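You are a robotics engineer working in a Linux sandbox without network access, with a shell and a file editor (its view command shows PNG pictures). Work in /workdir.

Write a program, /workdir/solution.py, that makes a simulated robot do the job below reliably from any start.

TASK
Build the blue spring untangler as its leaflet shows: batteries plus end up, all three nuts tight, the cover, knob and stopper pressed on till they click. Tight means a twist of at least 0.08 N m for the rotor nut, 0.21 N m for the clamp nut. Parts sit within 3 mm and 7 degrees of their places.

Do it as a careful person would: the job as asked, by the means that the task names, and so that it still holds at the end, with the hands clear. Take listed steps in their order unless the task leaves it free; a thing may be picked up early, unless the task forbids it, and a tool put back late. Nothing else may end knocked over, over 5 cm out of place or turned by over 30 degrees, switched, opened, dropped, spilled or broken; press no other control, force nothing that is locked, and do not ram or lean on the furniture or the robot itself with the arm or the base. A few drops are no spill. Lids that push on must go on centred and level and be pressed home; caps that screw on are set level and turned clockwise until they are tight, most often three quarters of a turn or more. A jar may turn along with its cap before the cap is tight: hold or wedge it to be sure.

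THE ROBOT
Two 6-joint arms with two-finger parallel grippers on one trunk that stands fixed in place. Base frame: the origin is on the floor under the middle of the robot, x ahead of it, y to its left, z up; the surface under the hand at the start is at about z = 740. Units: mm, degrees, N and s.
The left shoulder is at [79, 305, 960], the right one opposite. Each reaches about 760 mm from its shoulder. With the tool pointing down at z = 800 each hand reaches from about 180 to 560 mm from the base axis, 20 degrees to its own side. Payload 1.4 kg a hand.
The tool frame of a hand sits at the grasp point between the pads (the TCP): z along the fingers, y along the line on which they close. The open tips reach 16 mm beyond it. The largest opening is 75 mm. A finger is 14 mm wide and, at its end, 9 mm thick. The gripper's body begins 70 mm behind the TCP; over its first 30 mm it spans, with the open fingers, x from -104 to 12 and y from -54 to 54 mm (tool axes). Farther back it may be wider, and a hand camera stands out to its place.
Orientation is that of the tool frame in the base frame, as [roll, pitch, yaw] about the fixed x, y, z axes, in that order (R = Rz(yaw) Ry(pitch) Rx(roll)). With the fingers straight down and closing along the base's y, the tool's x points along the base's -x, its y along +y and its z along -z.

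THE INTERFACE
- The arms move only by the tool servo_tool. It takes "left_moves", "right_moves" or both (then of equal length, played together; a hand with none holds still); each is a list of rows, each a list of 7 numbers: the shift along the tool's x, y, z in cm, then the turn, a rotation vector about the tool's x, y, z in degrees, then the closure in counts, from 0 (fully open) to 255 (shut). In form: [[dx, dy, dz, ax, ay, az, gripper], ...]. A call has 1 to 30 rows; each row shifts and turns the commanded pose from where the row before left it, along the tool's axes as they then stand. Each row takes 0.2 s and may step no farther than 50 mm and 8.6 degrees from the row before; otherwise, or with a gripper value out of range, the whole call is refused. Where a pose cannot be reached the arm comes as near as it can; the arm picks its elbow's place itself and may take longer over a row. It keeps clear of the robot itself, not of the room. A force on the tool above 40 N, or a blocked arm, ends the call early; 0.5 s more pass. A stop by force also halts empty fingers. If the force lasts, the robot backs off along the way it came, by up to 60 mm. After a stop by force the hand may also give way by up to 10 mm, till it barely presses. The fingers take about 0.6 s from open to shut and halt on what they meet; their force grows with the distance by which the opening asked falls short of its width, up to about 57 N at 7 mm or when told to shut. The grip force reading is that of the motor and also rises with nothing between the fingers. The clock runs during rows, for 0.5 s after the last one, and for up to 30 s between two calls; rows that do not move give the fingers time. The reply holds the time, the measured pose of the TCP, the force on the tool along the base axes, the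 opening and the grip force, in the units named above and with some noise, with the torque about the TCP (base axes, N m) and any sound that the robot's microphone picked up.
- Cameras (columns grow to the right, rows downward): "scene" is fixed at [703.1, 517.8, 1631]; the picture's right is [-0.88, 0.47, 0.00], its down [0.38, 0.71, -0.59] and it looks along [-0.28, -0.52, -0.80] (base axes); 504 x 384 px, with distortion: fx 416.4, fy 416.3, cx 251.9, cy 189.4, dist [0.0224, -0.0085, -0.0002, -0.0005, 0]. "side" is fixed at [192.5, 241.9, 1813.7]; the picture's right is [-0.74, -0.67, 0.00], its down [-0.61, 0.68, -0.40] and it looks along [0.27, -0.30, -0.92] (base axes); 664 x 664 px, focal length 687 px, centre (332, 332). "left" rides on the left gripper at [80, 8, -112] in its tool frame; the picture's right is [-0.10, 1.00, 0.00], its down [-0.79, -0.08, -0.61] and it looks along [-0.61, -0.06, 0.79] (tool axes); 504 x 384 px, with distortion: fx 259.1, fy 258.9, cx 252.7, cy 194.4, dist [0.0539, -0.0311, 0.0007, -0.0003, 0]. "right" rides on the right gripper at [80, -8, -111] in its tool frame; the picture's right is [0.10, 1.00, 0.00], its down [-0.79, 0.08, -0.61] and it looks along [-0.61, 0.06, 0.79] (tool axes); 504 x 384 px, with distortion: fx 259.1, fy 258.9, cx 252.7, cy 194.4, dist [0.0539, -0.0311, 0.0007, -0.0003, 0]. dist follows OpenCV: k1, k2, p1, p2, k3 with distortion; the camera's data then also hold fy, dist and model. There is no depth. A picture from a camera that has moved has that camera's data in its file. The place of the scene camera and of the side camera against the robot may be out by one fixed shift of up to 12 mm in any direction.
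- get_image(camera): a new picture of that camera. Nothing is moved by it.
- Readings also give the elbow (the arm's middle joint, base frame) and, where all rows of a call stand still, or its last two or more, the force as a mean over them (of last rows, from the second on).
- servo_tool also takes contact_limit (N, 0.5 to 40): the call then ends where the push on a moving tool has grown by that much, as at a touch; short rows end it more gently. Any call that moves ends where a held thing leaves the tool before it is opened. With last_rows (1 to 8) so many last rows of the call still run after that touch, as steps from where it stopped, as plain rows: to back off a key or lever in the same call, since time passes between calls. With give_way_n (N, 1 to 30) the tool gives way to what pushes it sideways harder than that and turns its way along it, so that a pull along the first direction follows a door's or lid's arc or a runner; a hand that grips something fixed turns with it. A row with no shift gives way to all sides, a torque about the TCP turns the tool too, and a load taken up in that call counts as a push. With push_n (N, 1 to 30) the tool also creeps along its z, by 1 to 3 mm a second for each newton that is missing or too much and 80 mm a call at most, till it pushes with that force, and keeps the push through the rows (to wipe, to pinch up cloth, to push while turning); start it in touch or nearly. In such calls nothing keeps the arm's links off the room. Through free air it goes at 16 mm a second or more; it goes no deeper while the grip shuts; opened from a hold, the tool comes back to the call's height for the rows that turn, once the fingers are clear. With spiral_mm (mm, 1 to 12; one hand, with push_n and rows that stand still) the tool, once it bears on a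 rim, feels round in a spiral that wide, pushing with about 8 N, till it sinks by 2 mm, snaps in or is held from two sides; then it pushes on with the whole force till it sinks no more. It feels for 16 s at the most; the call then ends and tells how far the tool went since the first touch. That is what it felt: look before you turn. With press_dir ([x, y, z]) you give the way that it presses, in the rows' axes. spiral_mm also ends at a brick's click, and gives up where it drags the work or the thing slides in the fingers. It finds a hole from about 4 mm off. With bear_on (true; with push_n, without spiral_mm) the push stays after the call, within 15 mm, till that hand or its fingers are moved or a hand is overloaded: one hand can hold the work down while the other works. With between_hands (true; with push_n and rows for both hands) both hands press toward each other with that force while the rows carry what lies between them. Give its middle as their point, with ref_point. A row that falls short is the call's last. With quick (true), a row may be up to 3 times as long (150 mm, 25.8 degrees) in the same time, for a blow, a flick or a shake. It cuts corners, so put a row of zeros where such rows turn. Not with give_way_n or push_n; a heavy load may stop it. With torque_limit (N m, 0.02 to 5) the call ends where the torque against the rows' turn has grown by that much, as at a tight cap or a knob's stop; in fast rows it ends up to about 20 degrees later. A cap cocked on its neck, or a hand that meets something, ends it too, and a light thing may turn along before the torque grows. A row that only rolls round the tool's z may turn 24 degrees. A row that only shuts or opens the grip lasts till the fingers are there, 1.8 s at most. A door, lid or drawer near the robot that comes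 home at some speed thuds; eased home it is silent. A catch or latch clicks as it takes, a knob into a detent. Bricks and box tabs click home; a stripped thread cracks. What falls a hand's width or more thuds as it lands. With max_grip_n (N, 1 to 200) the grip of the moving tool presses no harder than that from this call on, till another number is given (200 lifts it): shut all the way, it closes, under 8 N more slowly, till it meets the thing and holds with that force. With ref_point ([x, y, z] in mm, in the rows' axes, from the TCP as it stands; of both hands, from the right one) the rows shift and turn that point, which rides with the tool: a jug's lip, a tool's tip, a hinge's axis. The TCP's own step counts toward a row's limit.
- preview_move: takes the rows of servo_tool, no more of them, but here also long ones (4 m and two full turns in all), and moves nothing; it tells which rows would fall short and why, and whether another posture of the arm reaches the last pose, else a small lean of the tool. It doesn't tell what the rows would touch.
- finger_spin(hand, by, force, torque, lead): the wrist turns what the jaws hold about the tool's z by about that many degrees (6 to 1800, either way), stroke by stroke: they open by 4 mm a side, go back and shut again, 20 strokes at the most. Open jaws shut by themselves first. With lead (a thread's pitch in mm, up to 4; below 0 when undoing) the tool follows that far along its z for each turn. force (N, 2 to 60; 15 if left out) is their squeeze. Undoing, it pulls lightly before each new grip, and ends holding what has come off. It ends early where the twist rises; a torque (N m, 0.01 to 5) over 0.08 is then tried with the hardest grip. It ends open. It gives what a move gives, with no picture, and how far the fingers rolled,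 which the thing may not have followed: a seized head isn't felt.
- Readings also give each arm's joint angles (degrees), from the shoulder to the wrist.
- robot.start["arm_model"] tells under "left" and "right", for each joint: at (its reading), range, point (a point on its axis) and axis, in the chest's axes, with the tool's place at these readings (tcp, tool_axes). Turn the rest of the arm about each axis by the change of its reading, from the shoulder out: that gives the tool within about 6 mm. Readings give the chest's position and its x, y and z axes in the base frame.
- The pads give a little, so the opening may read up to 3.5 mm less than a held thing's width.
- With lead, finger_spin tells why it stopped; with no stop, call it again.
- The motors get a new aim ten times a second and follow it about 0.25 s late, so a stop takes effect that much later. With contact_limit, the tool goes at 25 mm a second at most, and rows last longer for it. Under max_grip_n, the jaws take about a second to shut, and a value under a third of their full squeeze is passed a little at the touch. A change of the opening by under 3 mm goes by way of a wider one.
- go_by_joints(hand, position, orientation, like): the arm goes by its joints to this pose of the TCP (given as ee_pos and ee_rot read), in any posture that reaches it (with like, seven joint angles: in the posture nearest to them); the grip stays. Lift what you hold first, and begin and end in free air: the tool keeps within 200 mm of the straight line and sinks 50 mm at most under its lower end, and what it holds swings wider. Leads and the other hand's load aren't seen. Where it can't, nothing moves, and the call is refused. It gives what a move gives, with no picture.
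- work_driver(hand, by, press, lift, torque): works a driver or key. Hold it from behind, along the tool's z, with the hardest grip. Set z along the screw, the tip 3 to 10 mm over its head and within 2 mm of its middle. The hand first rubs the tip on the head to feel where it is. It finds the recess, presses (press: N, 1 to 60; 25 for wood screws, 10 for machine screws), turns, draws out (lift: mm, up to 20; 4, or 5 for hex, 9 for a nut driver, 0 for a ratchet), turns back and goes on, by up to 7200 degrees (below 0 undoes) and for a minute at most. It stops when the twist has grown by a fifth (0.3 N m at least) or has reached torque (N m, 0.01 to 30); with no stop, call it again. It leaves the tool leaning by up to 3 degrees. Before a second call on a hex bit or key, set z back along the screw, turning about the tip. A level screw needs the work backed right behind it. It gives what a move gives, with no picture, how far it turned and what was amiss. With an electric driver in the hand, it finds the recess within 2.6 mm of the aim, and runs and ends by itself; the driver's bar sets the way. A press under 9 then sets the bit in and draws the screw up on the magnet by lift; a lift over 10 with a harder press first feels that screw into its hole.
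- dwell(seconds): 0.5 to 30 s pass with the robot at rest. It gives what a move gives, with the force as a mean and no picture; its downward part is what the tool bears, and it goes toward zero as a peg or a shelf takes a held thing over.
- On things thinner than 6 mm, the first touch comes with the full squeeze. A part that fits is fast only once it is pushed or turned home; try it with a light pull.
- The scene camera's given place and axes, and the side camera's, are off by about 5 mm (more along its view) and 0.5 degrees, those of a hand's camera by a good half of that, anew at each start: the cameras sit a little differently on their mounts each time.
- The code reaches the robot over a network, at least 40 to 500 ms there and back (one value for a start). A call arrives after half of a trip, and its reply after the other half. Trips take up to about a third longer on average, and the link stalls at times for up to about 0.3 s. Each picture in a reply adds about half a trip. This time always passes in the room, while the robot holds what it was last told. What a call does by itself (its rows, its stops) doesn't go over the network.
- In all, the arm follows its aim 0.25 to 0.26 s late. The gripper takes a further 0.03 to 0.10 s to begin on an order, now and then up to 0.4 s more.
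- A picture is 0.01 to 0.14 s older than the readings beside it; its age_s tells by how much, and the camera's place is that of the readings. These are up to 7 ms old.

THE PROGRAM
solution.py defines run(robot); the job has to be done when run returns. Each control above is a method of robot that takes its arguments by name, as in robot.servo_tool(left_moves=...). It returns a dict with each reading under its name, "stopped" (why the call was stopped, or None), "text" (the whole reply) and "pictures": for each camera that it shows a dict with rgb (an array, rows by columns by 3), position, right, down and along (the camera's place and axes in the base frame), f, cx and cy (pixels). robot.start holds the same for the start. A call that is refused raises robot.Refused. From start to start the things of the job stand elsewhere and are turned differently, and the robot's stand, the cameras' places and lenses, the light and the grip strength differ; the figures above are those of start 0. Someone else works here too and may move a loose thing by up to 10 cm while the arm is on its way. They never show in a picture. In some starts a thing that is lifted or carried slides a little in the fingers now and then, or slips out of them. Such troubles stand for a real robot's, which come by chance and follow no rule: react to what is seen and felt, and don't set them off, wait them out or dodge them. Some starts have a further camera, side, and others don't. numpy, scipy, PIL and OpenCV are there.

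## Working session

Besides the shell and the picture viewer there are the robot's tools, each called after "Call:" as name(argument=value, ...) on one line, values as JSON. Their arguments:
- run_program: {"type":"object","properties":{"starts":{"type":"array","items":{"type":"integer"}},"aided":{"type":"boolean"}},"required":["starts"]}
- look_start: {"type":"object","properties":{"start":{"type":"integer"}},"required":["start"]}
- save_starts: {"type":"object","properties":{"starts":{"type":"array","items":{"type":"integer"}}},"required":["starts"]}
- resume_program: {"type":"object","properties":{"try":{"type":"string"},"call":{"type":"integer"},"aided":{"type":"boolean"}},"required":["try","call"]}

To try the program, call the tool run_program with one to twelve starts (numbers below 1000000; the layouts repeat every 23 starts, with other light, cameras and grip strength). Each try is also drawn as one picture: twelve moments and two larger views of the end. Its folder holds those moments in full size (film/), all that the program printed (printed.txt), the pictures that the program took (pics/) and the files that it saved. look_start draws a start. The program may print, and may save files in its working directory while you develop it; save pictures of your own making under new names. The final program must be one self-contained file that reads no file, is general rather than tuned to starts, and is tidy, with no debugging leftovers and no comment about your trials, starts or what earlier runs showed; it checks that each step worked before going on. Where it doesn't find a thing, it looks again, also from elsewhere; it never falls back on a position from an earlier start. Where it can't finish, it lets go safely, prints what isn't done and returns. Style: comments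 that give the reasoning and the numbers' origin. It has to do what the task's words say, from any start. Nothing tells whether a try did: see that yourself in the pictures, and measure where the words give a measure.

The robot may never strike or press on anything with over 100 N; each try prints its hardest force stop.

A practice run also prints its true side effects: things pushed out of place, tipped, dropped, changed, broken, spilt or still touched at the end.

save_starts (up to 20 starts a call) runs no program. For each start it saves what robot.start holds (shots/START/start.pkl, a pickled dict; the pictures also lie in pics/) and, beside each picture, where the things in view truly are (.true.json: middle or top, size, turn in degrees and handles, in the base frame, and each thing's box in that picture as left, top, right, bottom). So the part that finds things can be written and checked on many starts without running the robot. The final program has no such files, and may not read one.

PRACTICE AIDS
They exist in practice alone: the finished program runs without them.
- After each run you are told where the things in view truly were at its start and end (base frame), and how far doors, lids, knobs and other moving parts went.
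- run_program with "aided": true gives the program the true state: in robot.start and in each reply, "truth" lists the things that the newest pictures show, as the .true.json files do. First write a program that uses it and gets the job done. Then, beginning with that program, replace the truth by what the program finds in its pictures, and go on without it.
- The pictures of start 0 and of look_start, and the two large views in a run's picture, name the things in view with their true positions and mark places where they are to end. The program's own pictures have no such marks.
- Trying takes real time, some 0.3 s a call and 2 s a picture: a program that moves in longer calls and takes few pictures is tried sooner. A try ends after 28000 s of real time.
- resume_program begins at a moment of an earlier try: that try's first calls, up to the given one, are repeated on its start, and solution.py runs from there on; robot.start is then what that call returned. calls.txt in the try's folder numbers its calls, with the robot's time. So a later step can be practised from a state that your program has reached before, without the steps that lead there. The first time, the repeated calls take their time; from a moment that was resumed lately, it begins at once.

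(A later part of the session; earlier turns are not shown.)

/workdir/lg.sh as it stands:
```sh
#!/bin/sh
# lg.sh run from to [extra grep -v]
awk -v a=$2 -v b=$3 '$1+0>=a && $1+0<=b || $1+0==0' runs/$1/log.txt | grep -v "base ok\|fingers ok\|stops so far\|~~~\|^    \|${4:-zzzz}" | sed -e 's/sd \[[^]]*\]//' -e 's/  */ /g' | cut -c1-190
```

Call:
run_program(starts=[116,118,133,120,129,125,128,136,132,127,122], aided=true)

```text
start 116: the program ran to its end; ended at 3225 s after 1269 calls; force stops 0; side effects: none; picture: runs/018_start116/film.png
truly, at the start (base frame, mm): battery cell middle [487.0, 227.0, 765.0], turned 127.0 degrees; beater peg middle [663.0, -68.0, 756.0], turned 144.0 degrees; battery cell middle [407.0, 226.0, 765.0], turned -92.0 degrees; beater peg middle [443.0, 20.0, 756.0], turned 110.0 degrees; spacer ring middle [405.0, -132.0, 745.0], turned -99.0 degrees; beater rotor middle [604.0, 262.0, 748.0], turned -137.0 degrees; untangler drum middle [617.0, -226.0, 770.0], turned 175.0 degrees; outlet chute middle [446.0, -453.0, 754.0], turned 86.0 degrees; spring cup middle [525.0, 160.0, 759.0], turned -172.0 degrees; drum plate middle [566.0, -423.0, 744.0], turned 103.0 degrees; feed hopper middle [350.0, -221.0, 761.0], turned 7.0 degrees; battery cover middle [619.0, 125.0, 754.0], turned -99.0 degrees; speed knob middle [647.0, 199.0, 749.0], turned -171.0 degrees; rotor nut middle [448.0, -226.0, 758.0], turned 57.0 degrees; clamp nut middle [362.0, 56.0, 748.0], turned 14.0 degrees; clamp nut middle [379.0, -70.0, 748.0], turned 157.0 degrees
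truly, at the end (base frame, mm): battery cell middle [564.0, 15.0, 775.0], turned 90.0 degrees; beater peg middle [556.0, -105.0, 831.0], turned 86.0 degrees; battery cell middle [532.0, 11.0, 775.0], turned -140.0 degrees; beater peg middle [553.0, -73.0, 831.0], turned 147.0 degrees; spacer ring middle [554.0, -89.0, 801.0], turned -96.0 degrees; beater rotor middle [555.0, -89.0, 814.0], turned 96.0 degrees; untangler drum middle [552.0, -88.0, 826.0], turned -84.0 degrees; outlet chute middle [504.0, -95.0, 810.0], turned -84.0 degrees; spring cup middle [465.0, -100.0, 769.0], turned -84.0 degrees; drum plate middle [555.0, -89.0, 860.0], turned 96.0 degrees; feed hopper middle [555.0, -89.0, 878.0], turned -25.0 degrees; battery cover middle [548.0, 13.0, 790.0], turned -84.0 degrees; speed knob middle [464.0, -4.0, 777.0], turned 172.0 degrees; clamp nut middle [560.0, -133.0, 873.0], turned -25.0 degrees; clamp nut middle [550.0, -44.0, 873.0], turned 58.0 degrees; hopper stopper middle [555.0, -89.0, 906.0], turned 114.0 degrees
no way to make room behind the base
no way to make room behind the base
The untangler is built.
cpu 465 1269 337 MB 309

start 118: the program ran to its end; ended at 3679 s after 1408 calls; force stops 0; side effects: none; picture: runs/018_start118/film.png
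truly, at the start (base frame, mm): battery cell middle [565.0, 294.0, 765.0], turned 125.0 degrees; beater peg middle [368.0, 89.0, 756.0], turned -174.0 degrees; battery cell middle [727.0, 306.0, 765.0], turned 84.0 degrees; beater peg middle [337.0, -291.0, 756.0], turned 64.0 degrees; spacer ring middle [516.0, 213.0, 745.0], turned -5.0 degrees; beater rotor middle [524.0, 360.0, 748.0], turned 55.0 degrees; untangler drum middle [593.0, -128.0, 770.0], turned -175.0 degrees; outlet chute middle [291.0, -201.0, 754.0], turned 135.0 degrees; spring cup middle [460.0, 181.0, 759.0], turned 94.0 degrees; drum plate middle [558.0, -242.0, 744.0], turned -97.0 degrees; feed hopper middle [535.0, -342.0, 761.0], turned 91.0 degrees; battery cover middle [606.0, 201.0, 754.0], turned -38.0 degrees; speed knob middle [677.0, 328.0, 749.0], turned -163.0 degrees; rotor nut middle [346.0, -63.0, 749.0], turned -29.0 degrees; clamp nut middle [626.0, -9.0, 748.0], turned 67.0 degrees; clamp nut middle [313.0, 182.0, 748.0], turned -68.0 degrees
truly, at the end (base frame, mm): battery cell middle [528.0, 103.0, 775.0], turned 38.0 degrees; beater peg middle [515.0, 14.0, 831.0], turned -168.0 degrees; battery cell middle [495.0, 100.0, 775.0], turned 100.0 degrees; beater peg middle [519.0, -17.0, 831.0], turned 112.0 degrees; spacer ring middle [517.0, -1.0, 801.0], turned 15.0 degrees; beater rotor middle [517.0, -1.0, 814.0], turned 97.0 degrees; untangler drum middle [515.0, 0.0, 826.0], turned -83.0 degrees; outlet chute middle [467.0, -6.0, 810.0], turned -84.0 degrees; spring cup middle [428.0, -10.0, 769.0], turned 95.0 degrees; drum plate middle [517.0, -1.0, 860.0], turned -85.0 degrees; feed hopper middle [517.0, -1.0, 878.0], turned 135.0 degrees; battery cover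 middle [512.0, 101.0, 790.0], turned -84.0 degrees; speed knob middle [427.0, 85.0, 777.0], turned 160.0 degrees; rotor nut middle [517.0, -1.0, 824.0], turned -10.0 degrees; clamp nut middle [521.0, -46.0, 873.0], turned 77.0 degrees; clamp nut middle [512.0, 44.0, 873.0], turned 93.0 degrees
the drum does not go in
The untangler is built.
cpu 539 1408 391 MB 336

start 133: the program ran to its end; ended at 3008 s after 1056 calls; force stops 0; side effects: none; picture: runs/018_start133/film.png
truly, at the start (base frame, mm): battery cell middle [428.0, 136.0, 765.0], turned -47.0 degrees; beater peg middle [572.0, -396.0, 756.0], turned -56.0 degrees; battery cell middle [546.0, 144.0, 765.0], turned -35.0 degrees; beater peg middle [298.0, -267.0, 756.0], turned 21.0 degrees; spacer ring middle [483.0, 69.0, 745.0], turned -33.0 degrees; beater rotor middle [370.0, 23.0, 748.0], turned -177.0 degrees; untangler drum middle [583.0, -481.0, 770.0], turned -34.0 degrees; outlet chute middle [460.0, -447.0, 754.0], turned -45.0 degrees; spring cup middle [313.0, 132.0, 759.0], turned -59.0 degrees; drum plate middle [587.0, -276.0, 744.0], turned -16.0 degrees; feed hopper middle [505.0, -274.0, 761.0], turned 10.0 degrees; battery cover middle [574.0, 37.0, 754.0], turned -102.0 degrees; speed knob middle [368.0, -200.0, 749.0], turned -155.0 degrees; rotor nut middle [378.0, -123.0, 749.0], turned 79.0 degrees; clamp nut middle [616.0, -176.0, 748.0], turned -115.0 degrees; clamp nut middle [312.0, -48.0, 748.0], turned -52.0 degrees
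truly, at the end (base frame, mm): battery cell middle [556.0, -44.0, 775.0], turned -81.0 degrees; beater peg middle [534.0, -162.0, 831.0], turned 10.0 degrees; battery cell middle [524.0, -44.0, 775.0], turned -37.0 degrees; beater peg middle [534.0, -129.0, 831.0], turned 176.0 degrees; spacer ring middle [534.0, -146.0, 801.0], turned -81.0 degrees; beater rotor middle [534.0, -146.0, 814.0], turned -90.0 degrees; untangler drum middle [532.0, -146.0, 826.0], turned -90.0 degrees; outlet chute middle [484.0, -145.0, 810.0], turned -90.0 degrees; spring cup middle [444.0, -145.0, 769.0], turned -90.0 degrees; drum plate middle [534.0, -145.0, 860.0], turned 90.0 degrees; feed hopper middle [534.0, -145.0, 878.0], turned 30.0 degrees; battery cover middle [540.0, -43.0, 790.0], turned -90.0 degrees; speed knob middle [454.0, -51.0, 777.0], turned -115.0 degrees; rotor nut middle [534.0, -145.0, 824.0], turned 137.0 degrees; clamp nut middle [534.0, -190.0, 873.0], turned -107.0 degrees; clamp nut middle [534.0, -100.0, 873.0], turned -105.0 degrees
The untangler is built.
cpu 377 1056 294 MB 304

start 120: the program ran to its end; ended at 3581 s after 1287 calls; force stops 0; side effects: none; picture: runs/018_start120/film.png
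truly, at the start (base frame, mm): battery cell middle [452.0, 262.0, 765.0], turned -110.0 degrees; beater peg middle [683.0, -276.0, 744.0], turned 147.0 degrees; battery cell middle [630.0, 332.0, 765.0], turned -33.0 degrees; beater peg middle [551.0, -245.0, 756.0], turned -118.0 degrees; spacer ring middle [707.0, 393.0, 745.0], turned 136.0 degrees; beater rotor middle [375.0, 277.0, 748.0], turned -179.0 degrees; untangler drum middle [511.0, -302.0, 770.0], turned -164.0 degrees; outlet chute middle [601.0, -143.0, 754.0], turned -119.0 degrees; spring cup middle [515.0, 313.0, 759.0], turned 118.0 degrees; drum plate middle [668.0, -235.0, 744.0], turned 146.0 degrees; feed hopper middle [515.0, -235.0, 757.0], turned -2.0 degrees; battery cover middle [624.0, 256.0, 754.0], turned -165.0 degrees; speed knob middle [403.0, 188.0, 749.0], turned -48.0 degrees; rotor nut middle [405.0, 105.0, 749.0], turned 147.0 degrees; clamp nut middle [347.0, 79.0, 748.0], turned 155.0 degrees; clamp nut middle [390.0, 14.0, 748.0], turned 20.0 degrees
truly, at the end (base frame, mm): battery cell middle [605.0, 157.0, 775.0], turned -152.0 degrees; beater peg middle [584.0, 38.0, 831.0], turned -50.0 degrees; battery cell middle [572.0, 156.0, 775.0], turned -52.0 degrees; beater peg middle [584.0, 70.0, 831.0], turned 46.0 degrees; spacer ring middle [583.0, 54.0, 801.0], turned 130.0 degrees; beater rotor middle [584.0, 54.0, 814.0], turned -89.0 degrees; untangler drum middle [582.0, 54.0, 826.0], turned -89.0 degrees; outlet chute middle [533.0, 54.0, 810.0], turned -90.0 degrees; spring cup middle [494.0, 54.0, 769.0], turned 90.0 degrees; drum plate middle [584.0, 54.0, 860.0], turned -90.0 degrees; feed hopper middle [583.0, 54.0, 878.0], turned 86.0 degrees; battery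 cover middle [588.0, 156.0, 790.0], turned -90.0 degrees; speed knob middle [502.0, 147.0, 777.0], turned 5.0 degrees; rotor nut middle [584.0, 54.0, 824.0], turned 172.0 degrees; clamp nut middle [584.0, 9.0, 873.0], turned 105.0 degrees; clamp nut middle [583.0, 99.0, 873.0], turned 3.0 degrees
the left arm was stopped: stopped in row 18 (left hand): the arm was blocked; the commanded pose is now the measured one
out of reach
the fingers did not close right on the clamp nut
The untangler is built.
cpu 510 1287 369 MB 274

start 129: the program ran to its end; ended at 3305 s after 1257 calls; force stops 0; side effects: none; picture: runs/018_start129/film.png
truly, at the start (base frame, mm): battery cell middle [553.0, 495.0, 765.0], turned 95.0 degrees; beater peg middle [398.0, 232.0, 756.0], turned 32.0 degrees; battery cell middle [470.0, 553.0, 765.0], turned 37.0 degrees; beater peg middle [359.0, 194.0, 756.0], turned -29.0 degrees; spacer ring middle [624.0, 304.0, 745.0], turned 154.0 degrees; beater rotor middle [632.0, 619.0, 748.0], turned 172.0 degrees; untangler drum middle [595.0, 114.0, 770.0], turned -64.0 degrees; outlet chute middle [629.0, -16.0, 753.0], turned -30.0 degrees; spring cup middle [340.0, 449.0, 759.0], turned 22.0 degrees; drum plate middle [681.0, -37.0, 744.0], turned 24.0 degrees; feed hopper middle [296.0, 133.0, 761.0], turned -18.0 degrees; battery cover middle [441.0, 445.0, 754.0], turned -111.0 degrees; speed knob middle [317.0, 350.0, 749.0], turned -45.0 degrees; rotor nut middle [322.0, 269.0, 749.0], turned 128.0 degrees; clamp nut middle [549.0, 589.0, 748.0], turned 127.0 degrees; clamp nut middle [475.0, -65.0, 748.0], turned 166.0 degrees
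truly, at the end (base frame, mm): battery cell middle [523.0, 357.0, 775.0], turned 56.0 degrees; beater peg middle [536.0, 239.0, 831.0], turned 97.0 degrees; battery cell middle [556.0, 357.0, 775.0], turned 56.0 degrees; beater peg middle [535.0, 271.0, 831.0], turned -80.0 degrees; spacer ring middle [535.0, 255.0, 801.0], turned 79.0 degrees; beater rotor middle [535.0, 255.0, 814.0], turned 90.0 degrees; untangler drum middle [535.0, 255.0, 826.0], turned -89.0 degrees; outlet chute middle [485.0, 255.0, 810.0], turned -90.0 degrees; spring cup middle [445.0, 254.0, 769.0], turned -90.0 degrees; drum plate middle [535.0, 256.0, 860.0], turned -90.0 degrees; feed hopper middle [536.0, 256.0, 878.0], turned -99.0 degrees; battery cover middle [540.0, 357.0, 790.0], turned -90.0 degrees; speed knob middle [454.0, 349.0, 777.0], turned -122.0 degrees; rotor nut middle [535.0, 255.0, 824.0], turned -78.0 degrees; clamp nut middle [535.0, 300.0, 873.0], turned 36.0 degrees; clamp nut middle [535.0, 210.0, 873.0], turned 82.0 degrees
the fingers did not close right on the rotor nut
The untangler is built.
cpu 478 1257 352 MB 329

start 125: the program ran to its end; ended at 2956 s after 1152 calls; force stops 0; side effects: none; picture: runs/018_start125/film.png
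truly, at the start (base frame, mm): battery cell middle [558.0, 131.0, 765.0], turned -36.0 degrees; beater peg middle [614.0, -436.0, 756.0], turned -112.0 degrees; battery cell middle [593.0, 191.0, 765.0], turned -99.0 degrees; beater peg middle [464.0, -180.0, 756.0], turned 78.0 degrees; spacer ring middle [311.0, 218.0, 745.0], turned -64.0 degrees; beater rotor middle [412.0, 188.0, 748.0], turned -146.0 degrees; untangler drum middle [646.0, -326.0, 770.0], turned 51.0 degrees; outlet chute middle [458.0, -398.0, 754.0], turned -82.0 degrees; spring cup middle [403.0, 111.0, 759.0], turned -5.0 degrees; drum plate middle [570.0, -239.0, 744.0], turned 0.0 degrees; feed hopper middle [504.0, -205.0, 758.0], turned 62.0 degrees; battery cover middle [345.0, -31.0, 754.0], turned 32.0 degrees; speed knob middle [494.0, 176.0, 749.0], turned -125.0 degrees; rotor nut middle [354.0, -121.0, 749.0], turned -109.0 degrees; clamp nut middle [291.0, -217.0, 748.0], turned -137.0 degrees; clamp nut middle [350.0, 43.0, 748.0], turned -16.0 degrees
truly, at the end (base frame, mm): battery cell middle [560.0, 8.0, 775.0], turned -57.0 degrees; beater peg middle [548.0, -112.0, 831.0], turned -100.0 degrees; battery cell middle [527.0, 5.0, 775.0], turned -105.0 degrees; beater peg middle [546.0, -79.0, 831.0], turned 140.0 degrees; spacer ring middle [546.0, -95.0, 801.0], turned -129.0 degrees; beater rotor middle [547.0, -96.0, 814.0], turned -85.0 degrees; untangler drum middle [544.0, -97.0, 826.0], turned -85.0 degrees; outlet chute middle [497.0, -99.0, 810.0], turned -85.0 degrees; spring cup middle [457.0, -102.0, 769.0], turned -86.0 degrees; drum plate middle [546.0, -95.0, 860.0], turned 94.0 degrees; feed hopper middle [546.0, -95.0, 878.0], turned 34.0 degrees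; battery cover middle [544.0, 6.0, 790.0], turned 94.0 degrees; speed knob middle [458.0, -8.0, 777.0], turned 172.0 degrees; rotor nut middle [547.0, -96.0, 825.0], turned -68.0 degrees; clamp nut middle [543.0, -51.0, 873.0], turned 98.0 degrees; clamp nut middle [550.0, -140.0, 873.0], turned -49.0 degrees
the right arm stays 12 mm from where it is sent
the right arm stays 12 mm from where it is sent
the right arm stays 12 mm from where it is sent
the right arm stays 12 mm from where it is sent
the right arm stays 11 mm from where it is sent
SKIPPED Hopeless('the rotor nut would not go in')
Not done: rotor nut
cpu 430 1152 324 MB 294

start 128: the program ran to its end; ended at 2952 s after 1107 calls; force stops 0; side effects: none; picture: runs/018_start128/film.png
truly, at the start (base frame, mm): battery cell middle [569.0, 392.0, 765.0], turned -174.0 degrees; beater peg middle [522.0, -62.0, 765.0], turned 111.0 degrees; battery cell middle [545.0, 251.0, 765.0], turned -17.0 degrees; beater peg middle [596.0, -154.0, 756.0], turned 59.0 degrees; spacer ring middle [653.0, 371.0, 745.0], turned -65.0 degrees; beater rotor middle [385.0, 346.0, 748.0], turned -109.0 degrees; untangler drum middle [526.0, -169.0, 770.0], turned -72.0 degrees; outlet chute middle [306.0, 200.0, 754.0], turned 34.0 degrees; spring cup middle [604.0, 294.0, 759.0], turned -170.0 degrees; drum plate middle [551.0, -67.0, 744.0], turned 4.0 degrees; feed hopper middle [439.0, -260.0, 761.0], turned -64.0 degrees; battery cover middle [425.0, 260.0, 754.0], turned -21.0 degrees; speed knob middle [489.0, 415.0, 749.0], turned 33.0 degrees; rotor nut middle [419.0, -53.0, 758.0], turned 130.0 degrees; clamp nut middle [344.0, 412.0, 748.0], turned -180.0 degrees; clamp nut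 middle [340.0, 6.0, 748.0], turned 23.0 degrees
truly, at the end (base frame, mm): battery cell middle [524.0, 156.0, 775.0], turned 152.0 degrees; battery cell middle [555.0, 156.0, 775.0], turned 59.0 degrees; beater peg middle [535.0, 39.0, 831.0], turned 120.0 degrees; spacer ring middle [534.0, 55.0, 801.0], turned -76.0 degrees; beater rotor middle [535.0, 55.0, 814.0], turned 90.0 degrees; untangler drum middle [531.0, 55.0, 826.0], turned -90.0 degrees; outlet chute middle [484.0, 55.0, 810.0], turned -90.0 degrees; spring cup middle [445.0, 55.0, 769.0], turned 90.0 degrees; drum plate middle [534.0, 55.0, 860.0], turned -91.0 degrees; feed hopper middle [534.0, 55.0, 878.0], turned 15.0 degrees; battery cover middle [540.0, 157.0, 790.0], turned -91.0 degrees; speed knob middle [454.0, 149.0, 777.0], turned 55.0 degrees; rotor nut middle [534.0, 55.0, 824.0], turned 170.0 degrees; clamp nut middle [534.0, 10.0, 873.0], turned 171.0 degrees; clamp nut middle [534.0, 100.0, 873.0], turned 9.0 degrees; hopper stopper middle [534.0, 55.0, 906.0], turned 59.0 degrees
the battery cover does not go in
The untangler is built.
cpu 386 1107 330 MB 310

start 136: the program ran to its end; ended at 1615 s after 628 calls; force stops 0; side effects: tangle peg0 is still touched; picture: runs/018_start136/film.png
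truly, at the start (base frame, mm): battery cell middle [476.0, 326.0, 765.0], turned 52.0 degrees; beater peg middle [563.0, -294.0, 756.0], turned 48.0 degrees; battery cell middle [334.0, 120.0, 765.0], turned -16.0 degrees; beater peg middle [449.0, -336.0, 756.0], turned -154.0 degrees; spacer ring middle [497.0, 160.0, 745.0], turned -124.0 degrees; beater rotor middle [558.0, 230.0, 748.0], turned -67.0 degrees; untangler drum middle [524.0, -352.0, 770.0], turned 180.0 degrees; outlet chute middle [306.0, -216.0, 754.0], turned 131.0 degrees; spring cup middle [642.0, 243.0, 759.0], turned 93.0 degrees; drum plate middle [564.0, -225.0, 744.0], turned 16.0 degrees; feed hopper middle [576.0, -230.0, 770.0], turned -65.0 degrees; battery cover middle [320.0, 324.0, 754.0], turned 122.0 degrees; speed knob middle [561.0, 131.0, 749.0], turned -66.0 degrees; rotor nut middle [338.0, -72.0, 749.0], turned -13.0 degrees; clamp nut middle [311.0, 219.0, 748.0], turned 36.0 degrees; clamp nut middle [326.0, -117.0, 748.0], turned 16.0 degrees
truly, at the end (base frame, mm): battery cell middle [556.0, 57.0, 775.0], turned -42.0 degrees; beater peg middle [346.0, 26.0, 773.0], turned 71.0 degrees; battery cell middle [523.0, 57.0, 775.0], turned -80.0 degrees; beater peg middle [535.0, -30.0, 831.0], turned -26.0 degrees; spacer ring middle [535.0, -45.0, 801.0], turned -109.0 degrees; beater rotor middle [535.0, -45.0, 814.0], turned -90.0 degrees; untangler drum middle [524.0, -352.0, 770.0], turned 180.0 degrees; outlet chute middle [306.0, -216.0, 754.0], turned 131.0 degrees; spring cup middle [642.0, 243.0, 759.0], turned 93.0 degrees; drum plate middle [564.0, -225.0, 744.0], turned 16.0 degrees; feed hopper middle [576.0, -230.0, 770.0], turned -65.0 degrees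; battery cover middle [540.0, 57.0, 790.0], turned 89.0 degrees; speed knob middle [454.0, 49.0, 777.0], turned -84.0 degrees; rotor nut middle [535.0, -45.0, 824.0], turned -103.0 degrees; clamp nut middle [311.0, 219.0, 748.0], turned 36.0 degrees; clamp nut middle [326.0, -117.0, 748.0], turned 16.0 degrees
the left arm was stopped: stopped in row 10 (left hand): the held thing left the tool; the commanded pose is now the measured one
the battery has slipped from the fingers
the right arm was stopped: stopped in row 19 (right hand): the held thing left the tool; the commanded pose is now the measured one
the peg has slipped from the fingers
the right arm was stopped: it would meet the robot
the right arm was stopped: it would meet the robot
the right arm was stopped: it would meet the robot
the right arm was stopped: it would meet the robot
SKIPPED Hopeless('the peg would not go in')
the right arm was stopped: it would meet the robot
the right arm was stopped: it would meet the robot
the right arm was stopped: it would meet the robot
the right arm was stopped: it would meet the robot
the right arm was stopped: it would meet the robot
the right arm was stopped: it would meet the robot
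SKIPPED Hopeless('the cup would not go in')
the right arm was stopped: it would meet the robot
the right arm was stopped: it would meet the robot
the right arm was stopped: it would meet the robot
the right arm was stopped: it would meet the robot
the right arm was stopped: it would meet the robot
the right arm was stopped: it would meet the robot
SKIPPED Hopeless('the drum would not go in')
Giving up: too many
Not done: peg, cup, drum, chute, plate, clamp nut, clamp nut, hopper, stopper
cpu 309 628 177 MB 430

start 132: the program ran to its end; ended at 2919 s after 1175 calls; force stops 0; side effects: none; picture: runs/018_start132/film.png
truly, at the start (base frame, mm): battery cell middle [432.0, 275.0, 765.0], turned 5.0 degrees; beater peg middle [442.0, -263.0, 765.0], turned -80.0 degrees; battery cell middle [597.0, 187.0, 765.0], turned 8.0 degrees; beater peg middle [362.0, -195.0, 756.0], turned -76.0 degrees; spacer ring middle [420.0, 57.0, 745.0], turned -57.0 degrees; beater rotor middle [745.0, 256.0, 748.0], turned 120.0 degrees; untangler drum middle [548.0, -411.0, 770.0], turned 179.0 degrees; outlet chute middle [645.0, -425.0, 754.0], turned -178.0 degrees; spring cup middle [375.0, 198.0, 759.0], turned 165.0 degrees; drum plate middle [605.0, -232.0, 744.0], turned 12.0 degrees; feed hopper middle [330.0, -322.0, 761.0], turned 151.0 degrees; battery cover middle [567.0, 81.0, 754.0], turned -99.0 degrees; speed knob middle [367.0, 101.0, 749.0], turned -102.0 degrees; rotor nut middle [411.0, -397.0, 749.0], turned 15.0 degrees; clamp nut middle [429.0, -130.0, 748.0], turned 89.0 degrees; clamp nut middle [488.0, 86.0, 748.0], turned -40.0 degrees
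truly, at the end (base frame, mm): battery cell middle [576.0, 5.0, 775.0], turned 29.0 degrees; beater peg middle [594.0, -81.0, 831.0], turned -15.0 degrees; battery cell middle [609.0, 7.0, 775.0], turned -37.0 degrees; spacer ring middle [594.0, -96.0, 801.0], turned -100.0 degrees; beater rotor middle [595.0, -96.0, 814.0], turned 94.0 degrees; untangler drum middle [593.0, -95.0, 826.0], turned -87.0 degrees; outlet chute middle [545.0, -100.0, 810.0], turned -86.0 degrees; spring cup middle [506.0, -103.0, 769.0], turned 94.0 degrees; drum plate middle [594.0, -96.0, 860.0], turned 94.0 degrees; feed hopper middle [594.0, -96.0, 878.0], turned -86.0 degrees; battery cover middle [593.0, 6.0, 790.0], turned -86.0 degrees; speed knob middle [507.0, -8.0, 777.0], turned -91.0 degrees; rotor nut middle [595.0, -96.0, 824.0], turned 74.0 degrees; clamp nut middle [592.0, -51.0, 873.0], turned 29.0 degrees; clamp nut middle [598.0, -141.0, 873.0], turned -62.0 degrees; hopper stopper middle [594.0, -96.0, 906.0], turned 173.0 degrees
the right arm stays 12 mm from where it is sent
the right arm stays 11 mm from where it is sent
the right arm stays 13 mm from where it is sent
the right arm was stopped: stopped in row 5 (right hand): the arm was blocked; the commanded pose is now the measured one
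The untangler is built.
cpu 371 1175 319 MB 293

start 127: the program ran to its end; ended at 3072 s after 1153 calls; force stops 0; side effects: none; picture: runs/018_start127/film.png
truly, at the start (base frame, mm): battery cell middle [541.0, 451.0, 765.0], turned 165.0 degrees; beater peg middle [296.0, 316.0, 756.0], turned -131.0 degrees; battery cell middle [598.0, 505.0, 765.0], turned -40.0 degrees; beater peg middle [347.0, 332.0, 756.0], turned 5.0 degrees; spacer ring middle [590.0, 571.0, 745.0], turned 76.0 degrees; beater rotor middle [536.0, 668.0, 748.0], turned 138.0 degrees; untangler drum middle [484.0, -59.0, 770.0], turned 40.0 degrees; outlet chute middle [378.0, -63.0, 754.0], turned 46.0 degrees; spring cup middle [616.0, 376.0, 759.0], turned -90.0 degrees; drum plate middle [579.0, 122.0, 744.0], turned 2.0 degrees; feed hopper middle [294.0, 130.0, 761.0], turned 24.0 degrees; battery cover middle [699.0, 615.0, 754.0], turned 128.0 degrees; speed knob middle [456.0, 456.0, 749.0], turned 1.0 degrees; rotor nut middle [511.0, 40.0, 749.0], turned 97.0 degrees; clamp nut middle [363.0, 273.0, 748.0], turned 128.0 degrees; clamp nut middle [356.0, 219.0, 748.0], turned -19.0 degrees
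truly, at the end (base frame, mm): battery cell middle [557.0, 357.0, 775.0], turned -154.0 degrees; beater peg middle [536.0, 239.0, 831.0], turned 26.0 degrees; battery cell middle [524.0, 357.0, 775.0], turned -84.0 degrees; beater peg middle [535.0, 271.0, 831.0], turned -115.0 degrees; spacer ring middle [535.0, 254.0, 801.0], turned 47.0 degrees; beater rotor middle [536.0, 255.0, 814.0], turned 90.0 degrees; untangler drum middle [534.0, 256.0, 826.0], turned -90.0 degrees; outlet chute middle [486.0, 254.0, 810.0], turned -90.0 degrees; spring cup middle [446.0, 254.0, 769.0], turned -89.0 degrees; drum plate middle [536.0, 255.0, 860.0], turned 90.0 degrees; feed hopper middle [536.0, 255.0, 878.0], turned -56.0 degrees; battery cover middle [540.0, 357.0, 790.0], turned 90.0 degrees; speed knob middle [454.0, 348.0, 777.0], turned 5.0 degrees; rotor nut middle [536.0, 255.0, 824.0], turned 38.0 degrees; clamp nut middle [536.0, 299.0, 873.0], turned 40.0 degrees; clamp nut middle [536.0, 210.0, 873.0], turned -145.0 degrees
The untangler is built.
cpu 361 1153 311 MB 327

start 122: the program ran to its end; ended at 3533 s after 1245 calls; force stops 0; side effects: none; picture: runs/018_start122/film.png
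truly, at the start (base frame, mm): battery cell middle [673.0, 392.0, 765.0], turned 40.0 degrees; beater peg middle [280.0, 181.0, 756.0], turned 2.0 degrees; battery cell middle [558.0, 231.0, 765.0], turned -170.0 degrees; beater peg middle [587.0, -91.0, 756.0], turned 158.0 degrees; spacer ring middle [355.0, 330.0, 745.0], turned -20.0 degrees; beater rotor middle [449.0, 296.0, 748.0], turned 84.0 degrees; untangler drum middle [652.0, -199.0, 770.0], turned 113.0 degrees; outlet chute middle [313.0, -3.0, 754.0], turned 106.0 degrees; spring cup middle [587.0, 318.0, 759.0], turned -33.0 degrees; drum plate middle [541.0, -215.0, 744.0], turned -94.0 degrees; feed hopper middle [377.0, -260.0, 761.0], turned -176.0 degrees; battery cover middle [463.0, 385.0, 754.0], turned -136.0 degrees; speed knob middle [625.0, 86.0, 749.0], turned 146.0 degrees; rotor nut middle [308.0, 46.0, 749.0], turned 36.0 degrees; clamp nut middle [362.0, 212.0, 748.0], turned 104.0 degrees; clamp nut middle [328.0, 159.0, 748.0], turned -15.0 degrees
truly, at the end (base frame, mm): battery cell middle [522.0, 157.0, 775.0], turned 20.0 degrees; battery cell middle [555.0, 157.0, 775.0], turned 151.0 degrees; beater peg middle [534.0, 71.0, 831.0], turned 164.0 degrees; spacer ring middle [534.0, 55.0, 801.0], turned -108.0 degrees; beater rotor middle [534.0, 56.0, 814.0], turned 90.0 degrees; untangler drum middle [532.0, 55.0, 826.0], turned -93.0 degrees; outlet chute middle [484.0, 55.0, 810.0], turned -89.0 degrees; spring cup middle [445.0, 55.0, 769.0], turned -90.0 degrees; drum plate middle [534.0, 55.0, 860.0], turned -90.0 degrees; feed hopper middle [533.0, 56.0, 878.0], turned 146.0 degrees; battery cover middle [539.0, 157.0, 790.0], turned -90.0 degrees; speed knob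 middle [453.0, 149.0, 777.0], turned -148.0 degrees; rotor nut middle [534.0, 55.0, 824.0], turned 128.0 degrees; clamp nut middle [534.0, 100.0, 873.0], turned -7.0 degrees; clamp nut middle [534.0, 10.0, 873.0], turned -84.0 degrees; hopper stopper middle [533.0, 56.0, 906.0], turned 158.0 degrees
the spacer does not sit right
the left arm was stopped: stopped in row 27 (left hand): the held thing left the tool; the commanded pose is now the measured one
the cup has slipped from the fingers
the fingers did not close right on the cup
the fingers did not close right on the cup
the fingers did not close right on the cup
The untangler is built.
cpu 493 1245 345 MB 275
```

View /workdir/runs/018_start127/film.png

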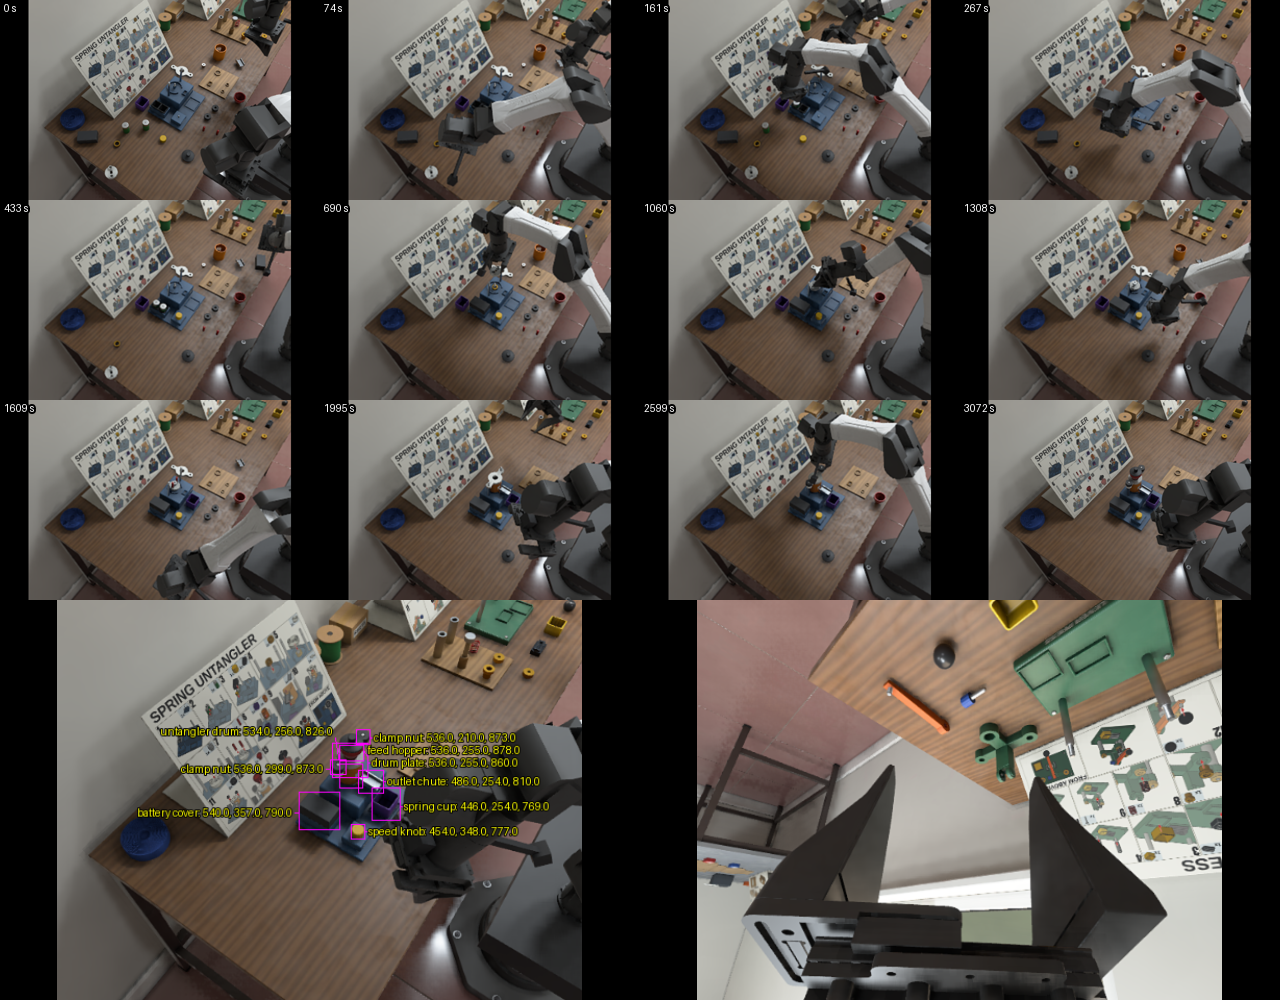

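```bash
cd /workdir && cp -r src src_018 && for r in runs/018_*; do echo == $r; grep -h "twists\|key: heard\|RECHECK" $r/log.txt | sed -e 's/  */ /g' | cut -c1-150; done
```

```text
== runs/018_start116
 222 550s key: heard snap
 287 699s key: heard snap
 569 1436s twists True 0.0 -0.03 0.26 0.31 grip 59.1
1110 2898s twists False 0.0 0.0 0.14 0.16 0.12 0.28 0.11 0.22 0.19 0.05 0.27 0.15 0.23 0.15 0.19 0.21 0.28 grip 58.9
1133 2934s twists False 0.0 0.03 0.13 0.21 0.18 0.3 0.33 0.14 0.39 0.3 0.21 0.18 0.2 0.34 0.21 0.21 0.27 grip 58.8
1148 2956s twists True 0.0 0.02 0.09 0.23 0.24 0.3 0.2 0.34 0.3 0.39 0.41 grip 59.2
1177 3018s twists True 0.0 -0.06 0.12 0.33 0.45 grip 59.0
1260 3208s key: heard snap
== runs/018_start118
 251 676s key: heard snap
 333 860s key: heard snap
 623 1681s twists True 0.0 0.05 0.2 0.18 0.19 0.16 0.25 grip 53.2
1211 3285s twists False 0.0 -0.01 -0.03 0.09 0.15 0.02 0.09 0.13 0.05 0.14 0.12 0.09 0.11 0.14 0.11 0.11 0.15 grip 53.0
1233 3320s twists False 0.0 -0.01 0.1 0.19 0.13 0.07 0.13 0.21 0.19 0.17 0.1 0.21 0.12 0.15 0.15 0.18 0.18 grip 53.3
1256 3358s twists False 0.0 -0.15 0.02 0.02 0.14 0.12 0.16 0.15 0.19 0.16 0.18 0.27 0.31 0.22 0.24 0.17 0.24 grip 53.2
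1279 3396s twists False 0.0 0.1 0.15 0.18 0.18 0.22 0.33 0.16 0.25 0.28 0.27 0.29 0.35 0.16 0.33 0.22 0.37 grip 53.0
1298 3428s twists True 0.0 0.14 0.22 0.28 0.2 0.31 0.14 0.34 0.32 0.38 0.31 0.31 0.75 grip 53.1
1327 3501s twists True 0.0 0.11 0.37 0.6 grip 53.0
1399 3661s key: heard snap
== runs/018_start120
 118 328s key: heard snap
 237 647s key: heard snap
 510 1419s twists True 0.0 -0.05 0.12 0.17 0.1 0.14 0.12 0.15 0.1 0.15 0.16 0.36 grip 57.0
1175 3301s twists True 0.0 -0.03 0.0 0.09 0.17 0.07 0.16 0.19 0.27 0.28 0.2 0.32 0.35 0.41 grip 56.5
1214 3394s twists True 0.0 0.07 0.19 0.34 0.25 0.31 0.31 0.29 0.28 0.22 0.42 0.39 grip 57.5
1277 3560s key: heard snap
== runs/018_start122
 127 356s key: heard snap
 163 450s key: heard snap
 472 1367s twists True 0.0 0.01 0.08 0.17 0.24 0.17 0.28 grip 53.1
1084 3149s twists True 0.0 -0.05 0.01 0.19 0.22 0.2 0.23 0.21 0.23 0.34 0.34 0.34 0.38 grip 53.0
1121 3230s twists False 0.0 0.03 0.1 0.14 0.09 0.17 0.21 0.2 0.12 0.19 0.23 0.28 0.27 0.31 0.2 0.16 0.16 grip 52.7
1137 3259s twists True 0.0 -0.05 0.2 0.26 0.31 0.29 0.29 0.23 0.48 0.4 grip 53.1
1144 3275s RECHECK
1165 3329s twists True 0.0 -0.05 0.24 0.48 0.33 grip 53.0
1235 3512s key: heard snap
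== runs/018_start125
 127 314s key: heard snap
 173 421s key: heard snap
1006 2642s twists False 0.0 0.09 0.05 0.13 0.09 0.11 0.17 0.11 0.3 0.1 0.15 0.24 0.18 0.16 0.27 0.13 0.12 grip 54.8
1027 2673s twists False 0.0 -0.01 0.15 0.18 0.21 0.16 0.11 0.17 0.21 0.31 0.3 0.11 0.22 0.36 0.29 0.24 0.25 grip 55.0
1046 2702s twists True 0.0 0.11 0.08 0.19 0.18 0.16 0.14 0.21 0.31 0.17 0.32 0.2 0.11 0.25 0.61 grip 54.6
1075 2765s twists True 0.0 0.13 0.23 0.43 0.36 grip 55.7
1142 2936s key: heard snap
== runs/018_start127
 118 304s key: heard snap
 183 495s key: heard snap
 476 1267s twists False 0.0 -0.02 0.11 0.06 0.13 0.12 0.1 0.1 0.17 0.18 0.14 0.19 0.12 0.16 0.04 0.16 0.11 grip 51.7
 485 1281s twists True 0.0 -0.02 0.16 0.13 0.33 grip 52.1
 949 2640s twists False 0.0 0.03 0.17 0.12 0.23 0.11 0.16 0.11 0.17 0.13 0.12 0.29 0.34 0.35 0.23 0.28 0.29 grip 52.1
 958 2654s twists True 0.0 0.0 0.22 0.33 0.42 grip 51.9
1004 2761s twists False 0.0 0.08 0.09 0.12 0.13 0.14 0.16 0.11 0.13 0.12 0.11 0.12 0.17 0.11 0.14 0.15 0.16 grip 51.9
1027 2800s twists False 0.0 0.05 0.17 0.15 0.18 0.13 0.2 0.15 0.23 0.16 0.18 0.17 0.18 0.1 0.14 0.11 0.2 grip 52.6
1048 2835s twists False 0.0 0.08 0.11 0.16 0.24 0.19 0.26 0.21 0.2 0.2 0.29 0.23 0.24 0.3 0.3 0.3 0.31 grip 51.7
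1063 2860s twists True 0.0 0.1 0.17 0.21 0.34 0.22 0.23 0.35 0.35 0.43 grip 52.5
1069 2872s RECHECK
1081 2892s twists True 0.0 0.0 0.31 0.56 grip 52.3
1143 3051s key: heard snap
== runs/018_start128
 123 330s key: heard snap
 231 623s key: heard snap
 504 1352s twists True 0.0 -0.07 0.1 0.07 0.14 0.03 0.04 0.1 0.08 0.12 0.1 0.18 0.25 0.13 0.32 grip 49.6
 987 2695s twists True 0.0 0.09 0.0 0.26 0.24 0.22 0.29 0.3 0.44 0.36 grip 50.4
1021 2773s twists True 0.0 0.12 0.13 0.07 0.16 0.17 0.19 0.19 0.31 0.24 0.28 0.54 grip 49.6
1098 2934s key: heard snap
== runs/018_start129
 191 510s key: heard snap
 231 621s key: heard snap
 568 1513s twists True 0.0 0.09 0.1 0.11 0.11 0.21 0.17 0.21 0.2 grip 59.5
1093 2967s twists False 0.0 0.08 0.19 0.17 0.28 0.29 0.3 0.26 0.3 0.25 0.3 0.34 0.3 0.29 0.26 0.21 0.13 grip 58.9
1108 2992s twists True 0.0 -0.02 0.1 0.27 0.27 0.32 0.39 0.41 grip 59.1
1148 3070s twists False 0.0 -0.02 0.2 0.13 0.16 0.13 0.2 0.19 0.14 0.21 0.17 0.21 0.22 0.17 0.13 0.27 0.19 grip 59.1
1169 3102s twists False 0.0 0.01 0.14 0.17 0.16 0.2 0.22 0.12 0.08 0.2 0.26 0.27 0.26 0.3 0.33 0.3 0.31 grip 59.1
1180 3117s twists True 0.0 0.03 0.26 0.29 0.36 0.32 0.38 grip 59.3
1247 3285s key: heard snap
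== runs/018_start132
 123 300s key: heard snap
 158 372s key: heard snap
 533 1305s twists True 0.0 -0.01 0.2 0.27 grip 56.9
1028 2620s twists False 0.0 0.0 0.08 0.17 0.15 0.13 0.11 0.18 0.16 0.13 0.17 0.1 0.17 0.21 0.22 0.28 0.2 grip 56.6
1041 2638s twists True 0.0 -0.03 0.13 0.19 0.21 0.23 0.28 0.41 0.43 grip 56.8
1071 2702s twists True 0.0 0.0 0.25 0.3 0.4 0.46 grip 57.0
1166 2901s key: heard snap
== runs/018_start133
 183 505s key: heard snap
 227 634s key: heard snap
 231 644s key: heard pop
 491 1391s twists True 0.0 0.14 0.11 0.18 0.29 grip 58.9
 955 2769s twists True 0.0 0.07 0.14 0.1 0.14 0.21 0.31 0.34 0.36 0.31 0.47 grip 59.1
 982 2830s twists True 0.0 -0.06 0.16 0.34 0.4 0.15 0.54 grip 58.8
1046 2985s key: heard snap
== runs/018_start136
 156 415s key: heard snap
 210 529s key: heard snap
 478 1295s twists True 0.0 0.07 0.31 0.33 grip 57.6
 532 1424s key: heard thud, thud
```

```bash
cd /workdir && ./lg.sh 018_start127 940 1085 "settle\|grip 0\|travel\|park" | grep -v "^$" | sed -e 's/dx \[[^]]*\]//' | cut -c1-170 | head -70; echo; ./lg.sh 018_start133 215 240 | cut -c1-170
```

```text
 0 0s survey
 0 0s calibrate left 
 949 2640s twists False 0.0 0.03 0.17 0.12 0.23 0.11 0.16 0.11 0.17 0.13 0.12 0.29 0.34 0.35 0.23 0.28 0.29 grip 52.1
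 952 2644s l part ok sh 0.68 pr 0.61 n 143 d 147  -> [ 0.1 -45. 123.9] lean 0.1 yaw 0.0 | err [ 1. 0.2 -0.8] true tilt 0 yaw -53
 952 2644s measure height -0.53 base -0.1
 958 2654s twists True 0.0 0.0 0.22 0.33 0.42 grip 51.9
 961 2657s l part ok sh 0.72 pr 0.63 n 143 d 146  -> [ 0.1 -45. 123.8] lean 0.1 yaw 0.0 | err [ 1.9 0.3 -0.8] true tilt 0 yaw -56
 961 2657s measure height -0.58 base -0.1
 963 2662s screw clamp nut
 963 2662s swing clamp nut left 420.0>300.0 open 38.0 tilt 20 cpu 327
 966 2667s l part ok sh 0.62 pr 0.52 n 128 d 180  -> [ 0. 45.1 124.9] lean 0.1 yaw -0.0 | err [ 1.3 1. -0.7] true tilt 0 yaw 21
 969 2675s measure height 0.50 base -0.1
 970 2675s l part ok sh 0.64 pr 0.55 n 143 d 150  -> [ 0.1 45. 124.9] lean 0.1 yaw -0.0 | err [ 1.5 0.9 -0.7] true tilt 0 yaw 21
 970 2675s measure height 0.51 base 0.0
 970 2675s run_down -0.6
 976 2697s l part ok sh 0.63 pr 0.55 n 150 d 146  -> [ 0.2 45. 124.5] lean 0.1 yaw -0.0 | err [ 1.6 0.4 -1.2] true tilt 0 yaw -95
 979 2704s measure height 0.07 base 0.2
 984 2724s l part ok sh 0.56 pr 0.52 n 151 d 145  -> [ 0. 44.9 124.6] lean 0.1 yaw -0.0 | err [ 1.4 0.1 -1.1] true tilt 0 yaw -130
 987 2731s measure height 0.16 base 0.2
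 987 2731s tighten
1004 2761s twists False 0.0 0.08 0.09 0.12 0.13 0.14 0.16 0.11 0.13 0.12 0.11 0.12 0.17 0.11 0.14 0.15 0.16 grip 51.9
1007 2764s l part ok sh 0.62 pr 0.54 n 143 d 146  -> [ 0. 45. 124.2] lean 0.1 yaw -0.0 | err [ 1.2 0.3 -1.4] true tilt 0 yaw -160
1010 2771s measure height -0.17 base 0.1
1027 2800s twists False 0.0 0.05 0.17 0.15 0.18 0.13 0.2 0.15 0.23 0.16 0.18 0.17 0.18 0.1 0.14 0.11 0.2 grip 52.6
1030 2804s l part ok sh 0.60 pr 0.55 n 142 d 147  -> [ -0.1 44.8 124.4] lean 0.2 yaw -0.0 | err [ 1.4 0.3 -1.2] true tilt 0 yaw 170
1030 2804s measure height 0.01 base 0.2
1048 2835s twists False 0.0 0.08 0.11 0.16 0.24 0.19 0.26 0.21 0.2 0.2 0.29 0.23 0.24 0.3 0.3 0.3 0.31 grip 51.7
1051 2838s l part ok sh 0.55 pr 0.49 n 140 d 147  -> [ 0.1 45. 124. ] lean 0.0 yaw -0.0 | err [ 1.5 -0.5 -1.6] true tilt 0 yaw 142
1053 2843s measure height -0.41 base 0.2
1063 2860s twists True 0.0 0.1 0.17 0.21 0.34 0.22 0.23 0.35 0.35 0.43 grip 52.5
1066 2863s l part ok sh 0.64 pr 0.57 n 143 d 146  -> [ -0. 44.9 124. ] lean 0.2 yaw -0.0 | err [ 1.4 -0.4 -0.6] true tilt 0 yaw 130
1068 2868s measure height -0.36 base 0.2
1069 2872s RECHECK
1069 2872s screw clamp nut
1069 2872s swing clamp nut left 410.0>290.0 open 38.0 tilt 25 cpu 333
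1072 2876s l part ok sh 0.74 pr 0.64 n 123 d 176  -> [ 0.1 -44.9 123.5] lean 0.1 yaw -0.0 | err [ 1.2 -0.1 -1.2] true tilt 0 yaw -55
1075 2884s measure height -0.94 base 0.2
1076 2884s l part ok sh 0.60 pr 0.55 n 131 d 148  -> [ 0.1 -45.2 123.8] lean 0.1 yaw -0.0 | err [ 1.6 -0.2 -0.8] true tilt 0 yaw -55
1076 2884s measure height -0.62 base -0.1
1076 2884s run_down -0.6
1076 2884s tighten
1081 2892s twists True 0.0 0.0 0.31 0.56 grip 52.3
1084 2895s l part ok sh 0.63 pr 0.56 n 142 d 147  -> [ 0.1 -45.2 123.8] lean 0.2 yaw 0.0 | err [ 1.5 -0.3 -0.8] true tilt 0 yaw -55
1084 2895s measure height -0.56 base -0.1

 0 0s survey
 0 0s calibrate left 
 218 609s settle calls 4 miss 0.4 sag [ 1. -3. -1. -3. 0. -1.]
 218 609s align 1.8
 219 609s r part ok sh 0.96 pr 0.89 n 94 d 308 dx [ 0. 0. -0.3 -0.3 0.2 0.1] -> [ 4.9 102.3 67.3] lean 0.3 yaw -179.7 | err [ 0.5 -0.6 -1.1] true tilt 1 yaw 0
 220 609s l part ok sh 0.83 pr 0.79 n 209 d 146 dx [ 0.1 -0.1 0.1 -0.1 0.2 0.1] -> [ 4. 102.4 68.1] lean 0.4 yaw -179.6 | err [-0.3 -0.5 -0.2] true tilt 1 yaw 0
 222 616s settle calls 2 miss 1.0 sag [ 0. -3. -0. -5. -0. -1.]
 222 616s align 1.5
 223 616s r part ok sh 0.97 pr 0.89 n 92 d 313 dx [-0.2 -0.4 0.4 -0. -0.1 -0. ] -> [ 4.6 103.7 49.5] lean 0.1 yaw -179.7 | err [ 0.3 0.8 -0.8] true tilt 0 yaw 0
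 224 616s l part ok sh 0.81 pr 0.75 n 209 d 146 dx [-0. -0. 0.1 -0. 0.1 -0. ] -> [ 4. 102.7 50.5] lean 0.2 yaw -179.7 | err [-0.2 -0.2 0.1] true tilt 0 yaw 0
 225 621s bear [ 3.6 101.7 43.2] lean 0.2 yaw 179.2 w 39.4 F [-3.1, 3.8, 1.9]
 227 634s key: heard snap
 227 634s bear [ 3.5 101.4 35.4] lean 0.4 yaw -179.9 w 39.4 F [3.9, -2.2, -0.4]
 228 636s bear [ 5.5 103.7 35.1] lean 0.4 yaw -179.8 w 39.4 F [-0.5, -0.2, 1.5]
 228 636s press 
 228 636s let_go 49.8
 230 638s grip 50 w 49.7 force 0.0
 231 644s key: heard pop
 231 644s settle calls 1 miss 1.0 sag [ 0. -3. 5. -3. -1. 0.]
 231 644s confirm battery cover left
 232 644s r part ok sh 0.98 pr 0.87 n 81 d 317 dx [ 0.6 -0. 0. -0.8 0.5 -0.7] -> [ 5.5 103.8 35.9] lean 0.8 yaw 179.6 | err [ 1.1 0.8 -0.5] true tilt 0 yaw 0
 233 644s l part ok sh 0.67 pr 0.55 n 43 d 211 dx [-1.6 -0.9 1.1 -0.7 0.9 -1.7] -> [ 6.4 104.5 36.3] lean 1.6 yaw 178.1 | err [ 1.9 1.4 -0. ] true tilt 0 yaw 0
 233 644s STEP 4 spacer cpu 132
 233 644s do spacer
 233 644s inspect spacer
 234 649s travel left [-27.8 52.9 66.4 56. 18. 79.9] miss 3.0
 236 657s park left 
 237 663s travel right [40.5 61.9 50.9 55.9 20.4 85. ] miss 4.4
 238 663s prove spacer 0.83 [-50.8 213.5 2.6] lean 1.1 yaw -2.2 | err [ 1.4 -1.1 2.6] true tilt 0 yaw 57
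 238 663s plan spacer spacer spacer right cost 9 48/40>0/40 open 40/28 tcp [-3.2 -3.8 19. ] final True cpu 139
 238 663s take spacer 
 240 672s settle calls 2 miss 1.6 sag [ 0. -1. -0. -1. 1. 0.]
 240 672s travel right [40.7 47.8 81.8 11.2 3. 5. ] miss 1.6
```

```bash
cd /workdir && ./lg.sh 018_start133 185 214 "settle\|part ok" | cut -c1-170; sed -n 226,234p runs/018_start133/calls.txt | cut -c1-250; cat pk.py; python3 pk.py 2 018_start133:223 018_start133:224 018_start133:232 018_start133:233
```

```text
 0 0s survey
 0 0s calibrate left 
 185 508s grip 42 w 41.8 force 0.1
 186 512s confirm speed knob right
 188 512s STEP 3 battery cover cpu 117
 188 512s do battery cover
 188 512s inspect battery cover
 189 522s park right 
 190 524s travel left [-29.7 43.7 78.3 33.3 -8.1 -75.8] miss 1.9
 192 533s park left 
 193 540s travel right [33.6 60.4 57.1 23.9 -2. -6.4] miss 5.3
 194 540s prove battery cover 0.84 [ 38.9 181.8 -0.1] lean 0.5 yaw 168.1 | err [ 1.1 -1.1 -0.5] true tilt 0 yaw -12
 194 540s plan battery cover battery cover battery cover left cost 8 -12/52>-0/52 open 56/50 tcp [ 7. -0. 24.] final True cpu 126
 194 540s take battery cover 
 195 549s park right 
 197 557s travel left [-30.3 42.7 92.1 -5. 13.6 12.1] miss 1.6
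 208 581s grip 0 w 39.4 force 29.3
 210 585s insert battery cover 
 211 590s travel left [-42.8 44. 70.3 21.9 32.4 29.9] miss 0.8
 211 590s watch 
 212 595s travel right [-2. 53.5 57.7 71.3 56.9 85.3] miss 3.7
 212 595s align 3.0
226 628.2 s servo_tool
227 634.0 s servo_tool
228 636.2 s servo_tool
229 637.3 s servo_tool
230 638.5 s servo_tool
231 644.3 s servo_tool
232 644.7 s get_image
233 645.3 s get_image
234 648.9 s servo_tool
# pk.py NCOLS run:call ... -> whole pictures (turned upright) at or before these calls
from lib import *
ims=[]
for a in sys.argv[2:]:
    run,call=a.split(':');run='016_start'+run if run.isdigit() else run
    R=[r for r in records(run) if r['call']<=int(call)][-1]
    im=(255*(cv2.imread(R['path'])/255.)**.75).astype('uint8')[::-1,::-1].copy()
    if R['focus']:
        v=viewof(R);k={k.name:k for k in globals().values() if isinstance(k,Kind)}[R['focus'][0]]
        for p in v.size-1-v.pixel(move(inv(v.place)@R['focus'][1],k.points[::9])): cv2.circle(im,tuple(p.astype(int)),0,(0,255,0),-1)
    cv2.putText(im,f"{run[4:]}:{R['call']} {R['hand']}",(4,14),0,.5,(0,255,255));ims.append(im)
sheet(ims,int(sys.argv[1]))
```

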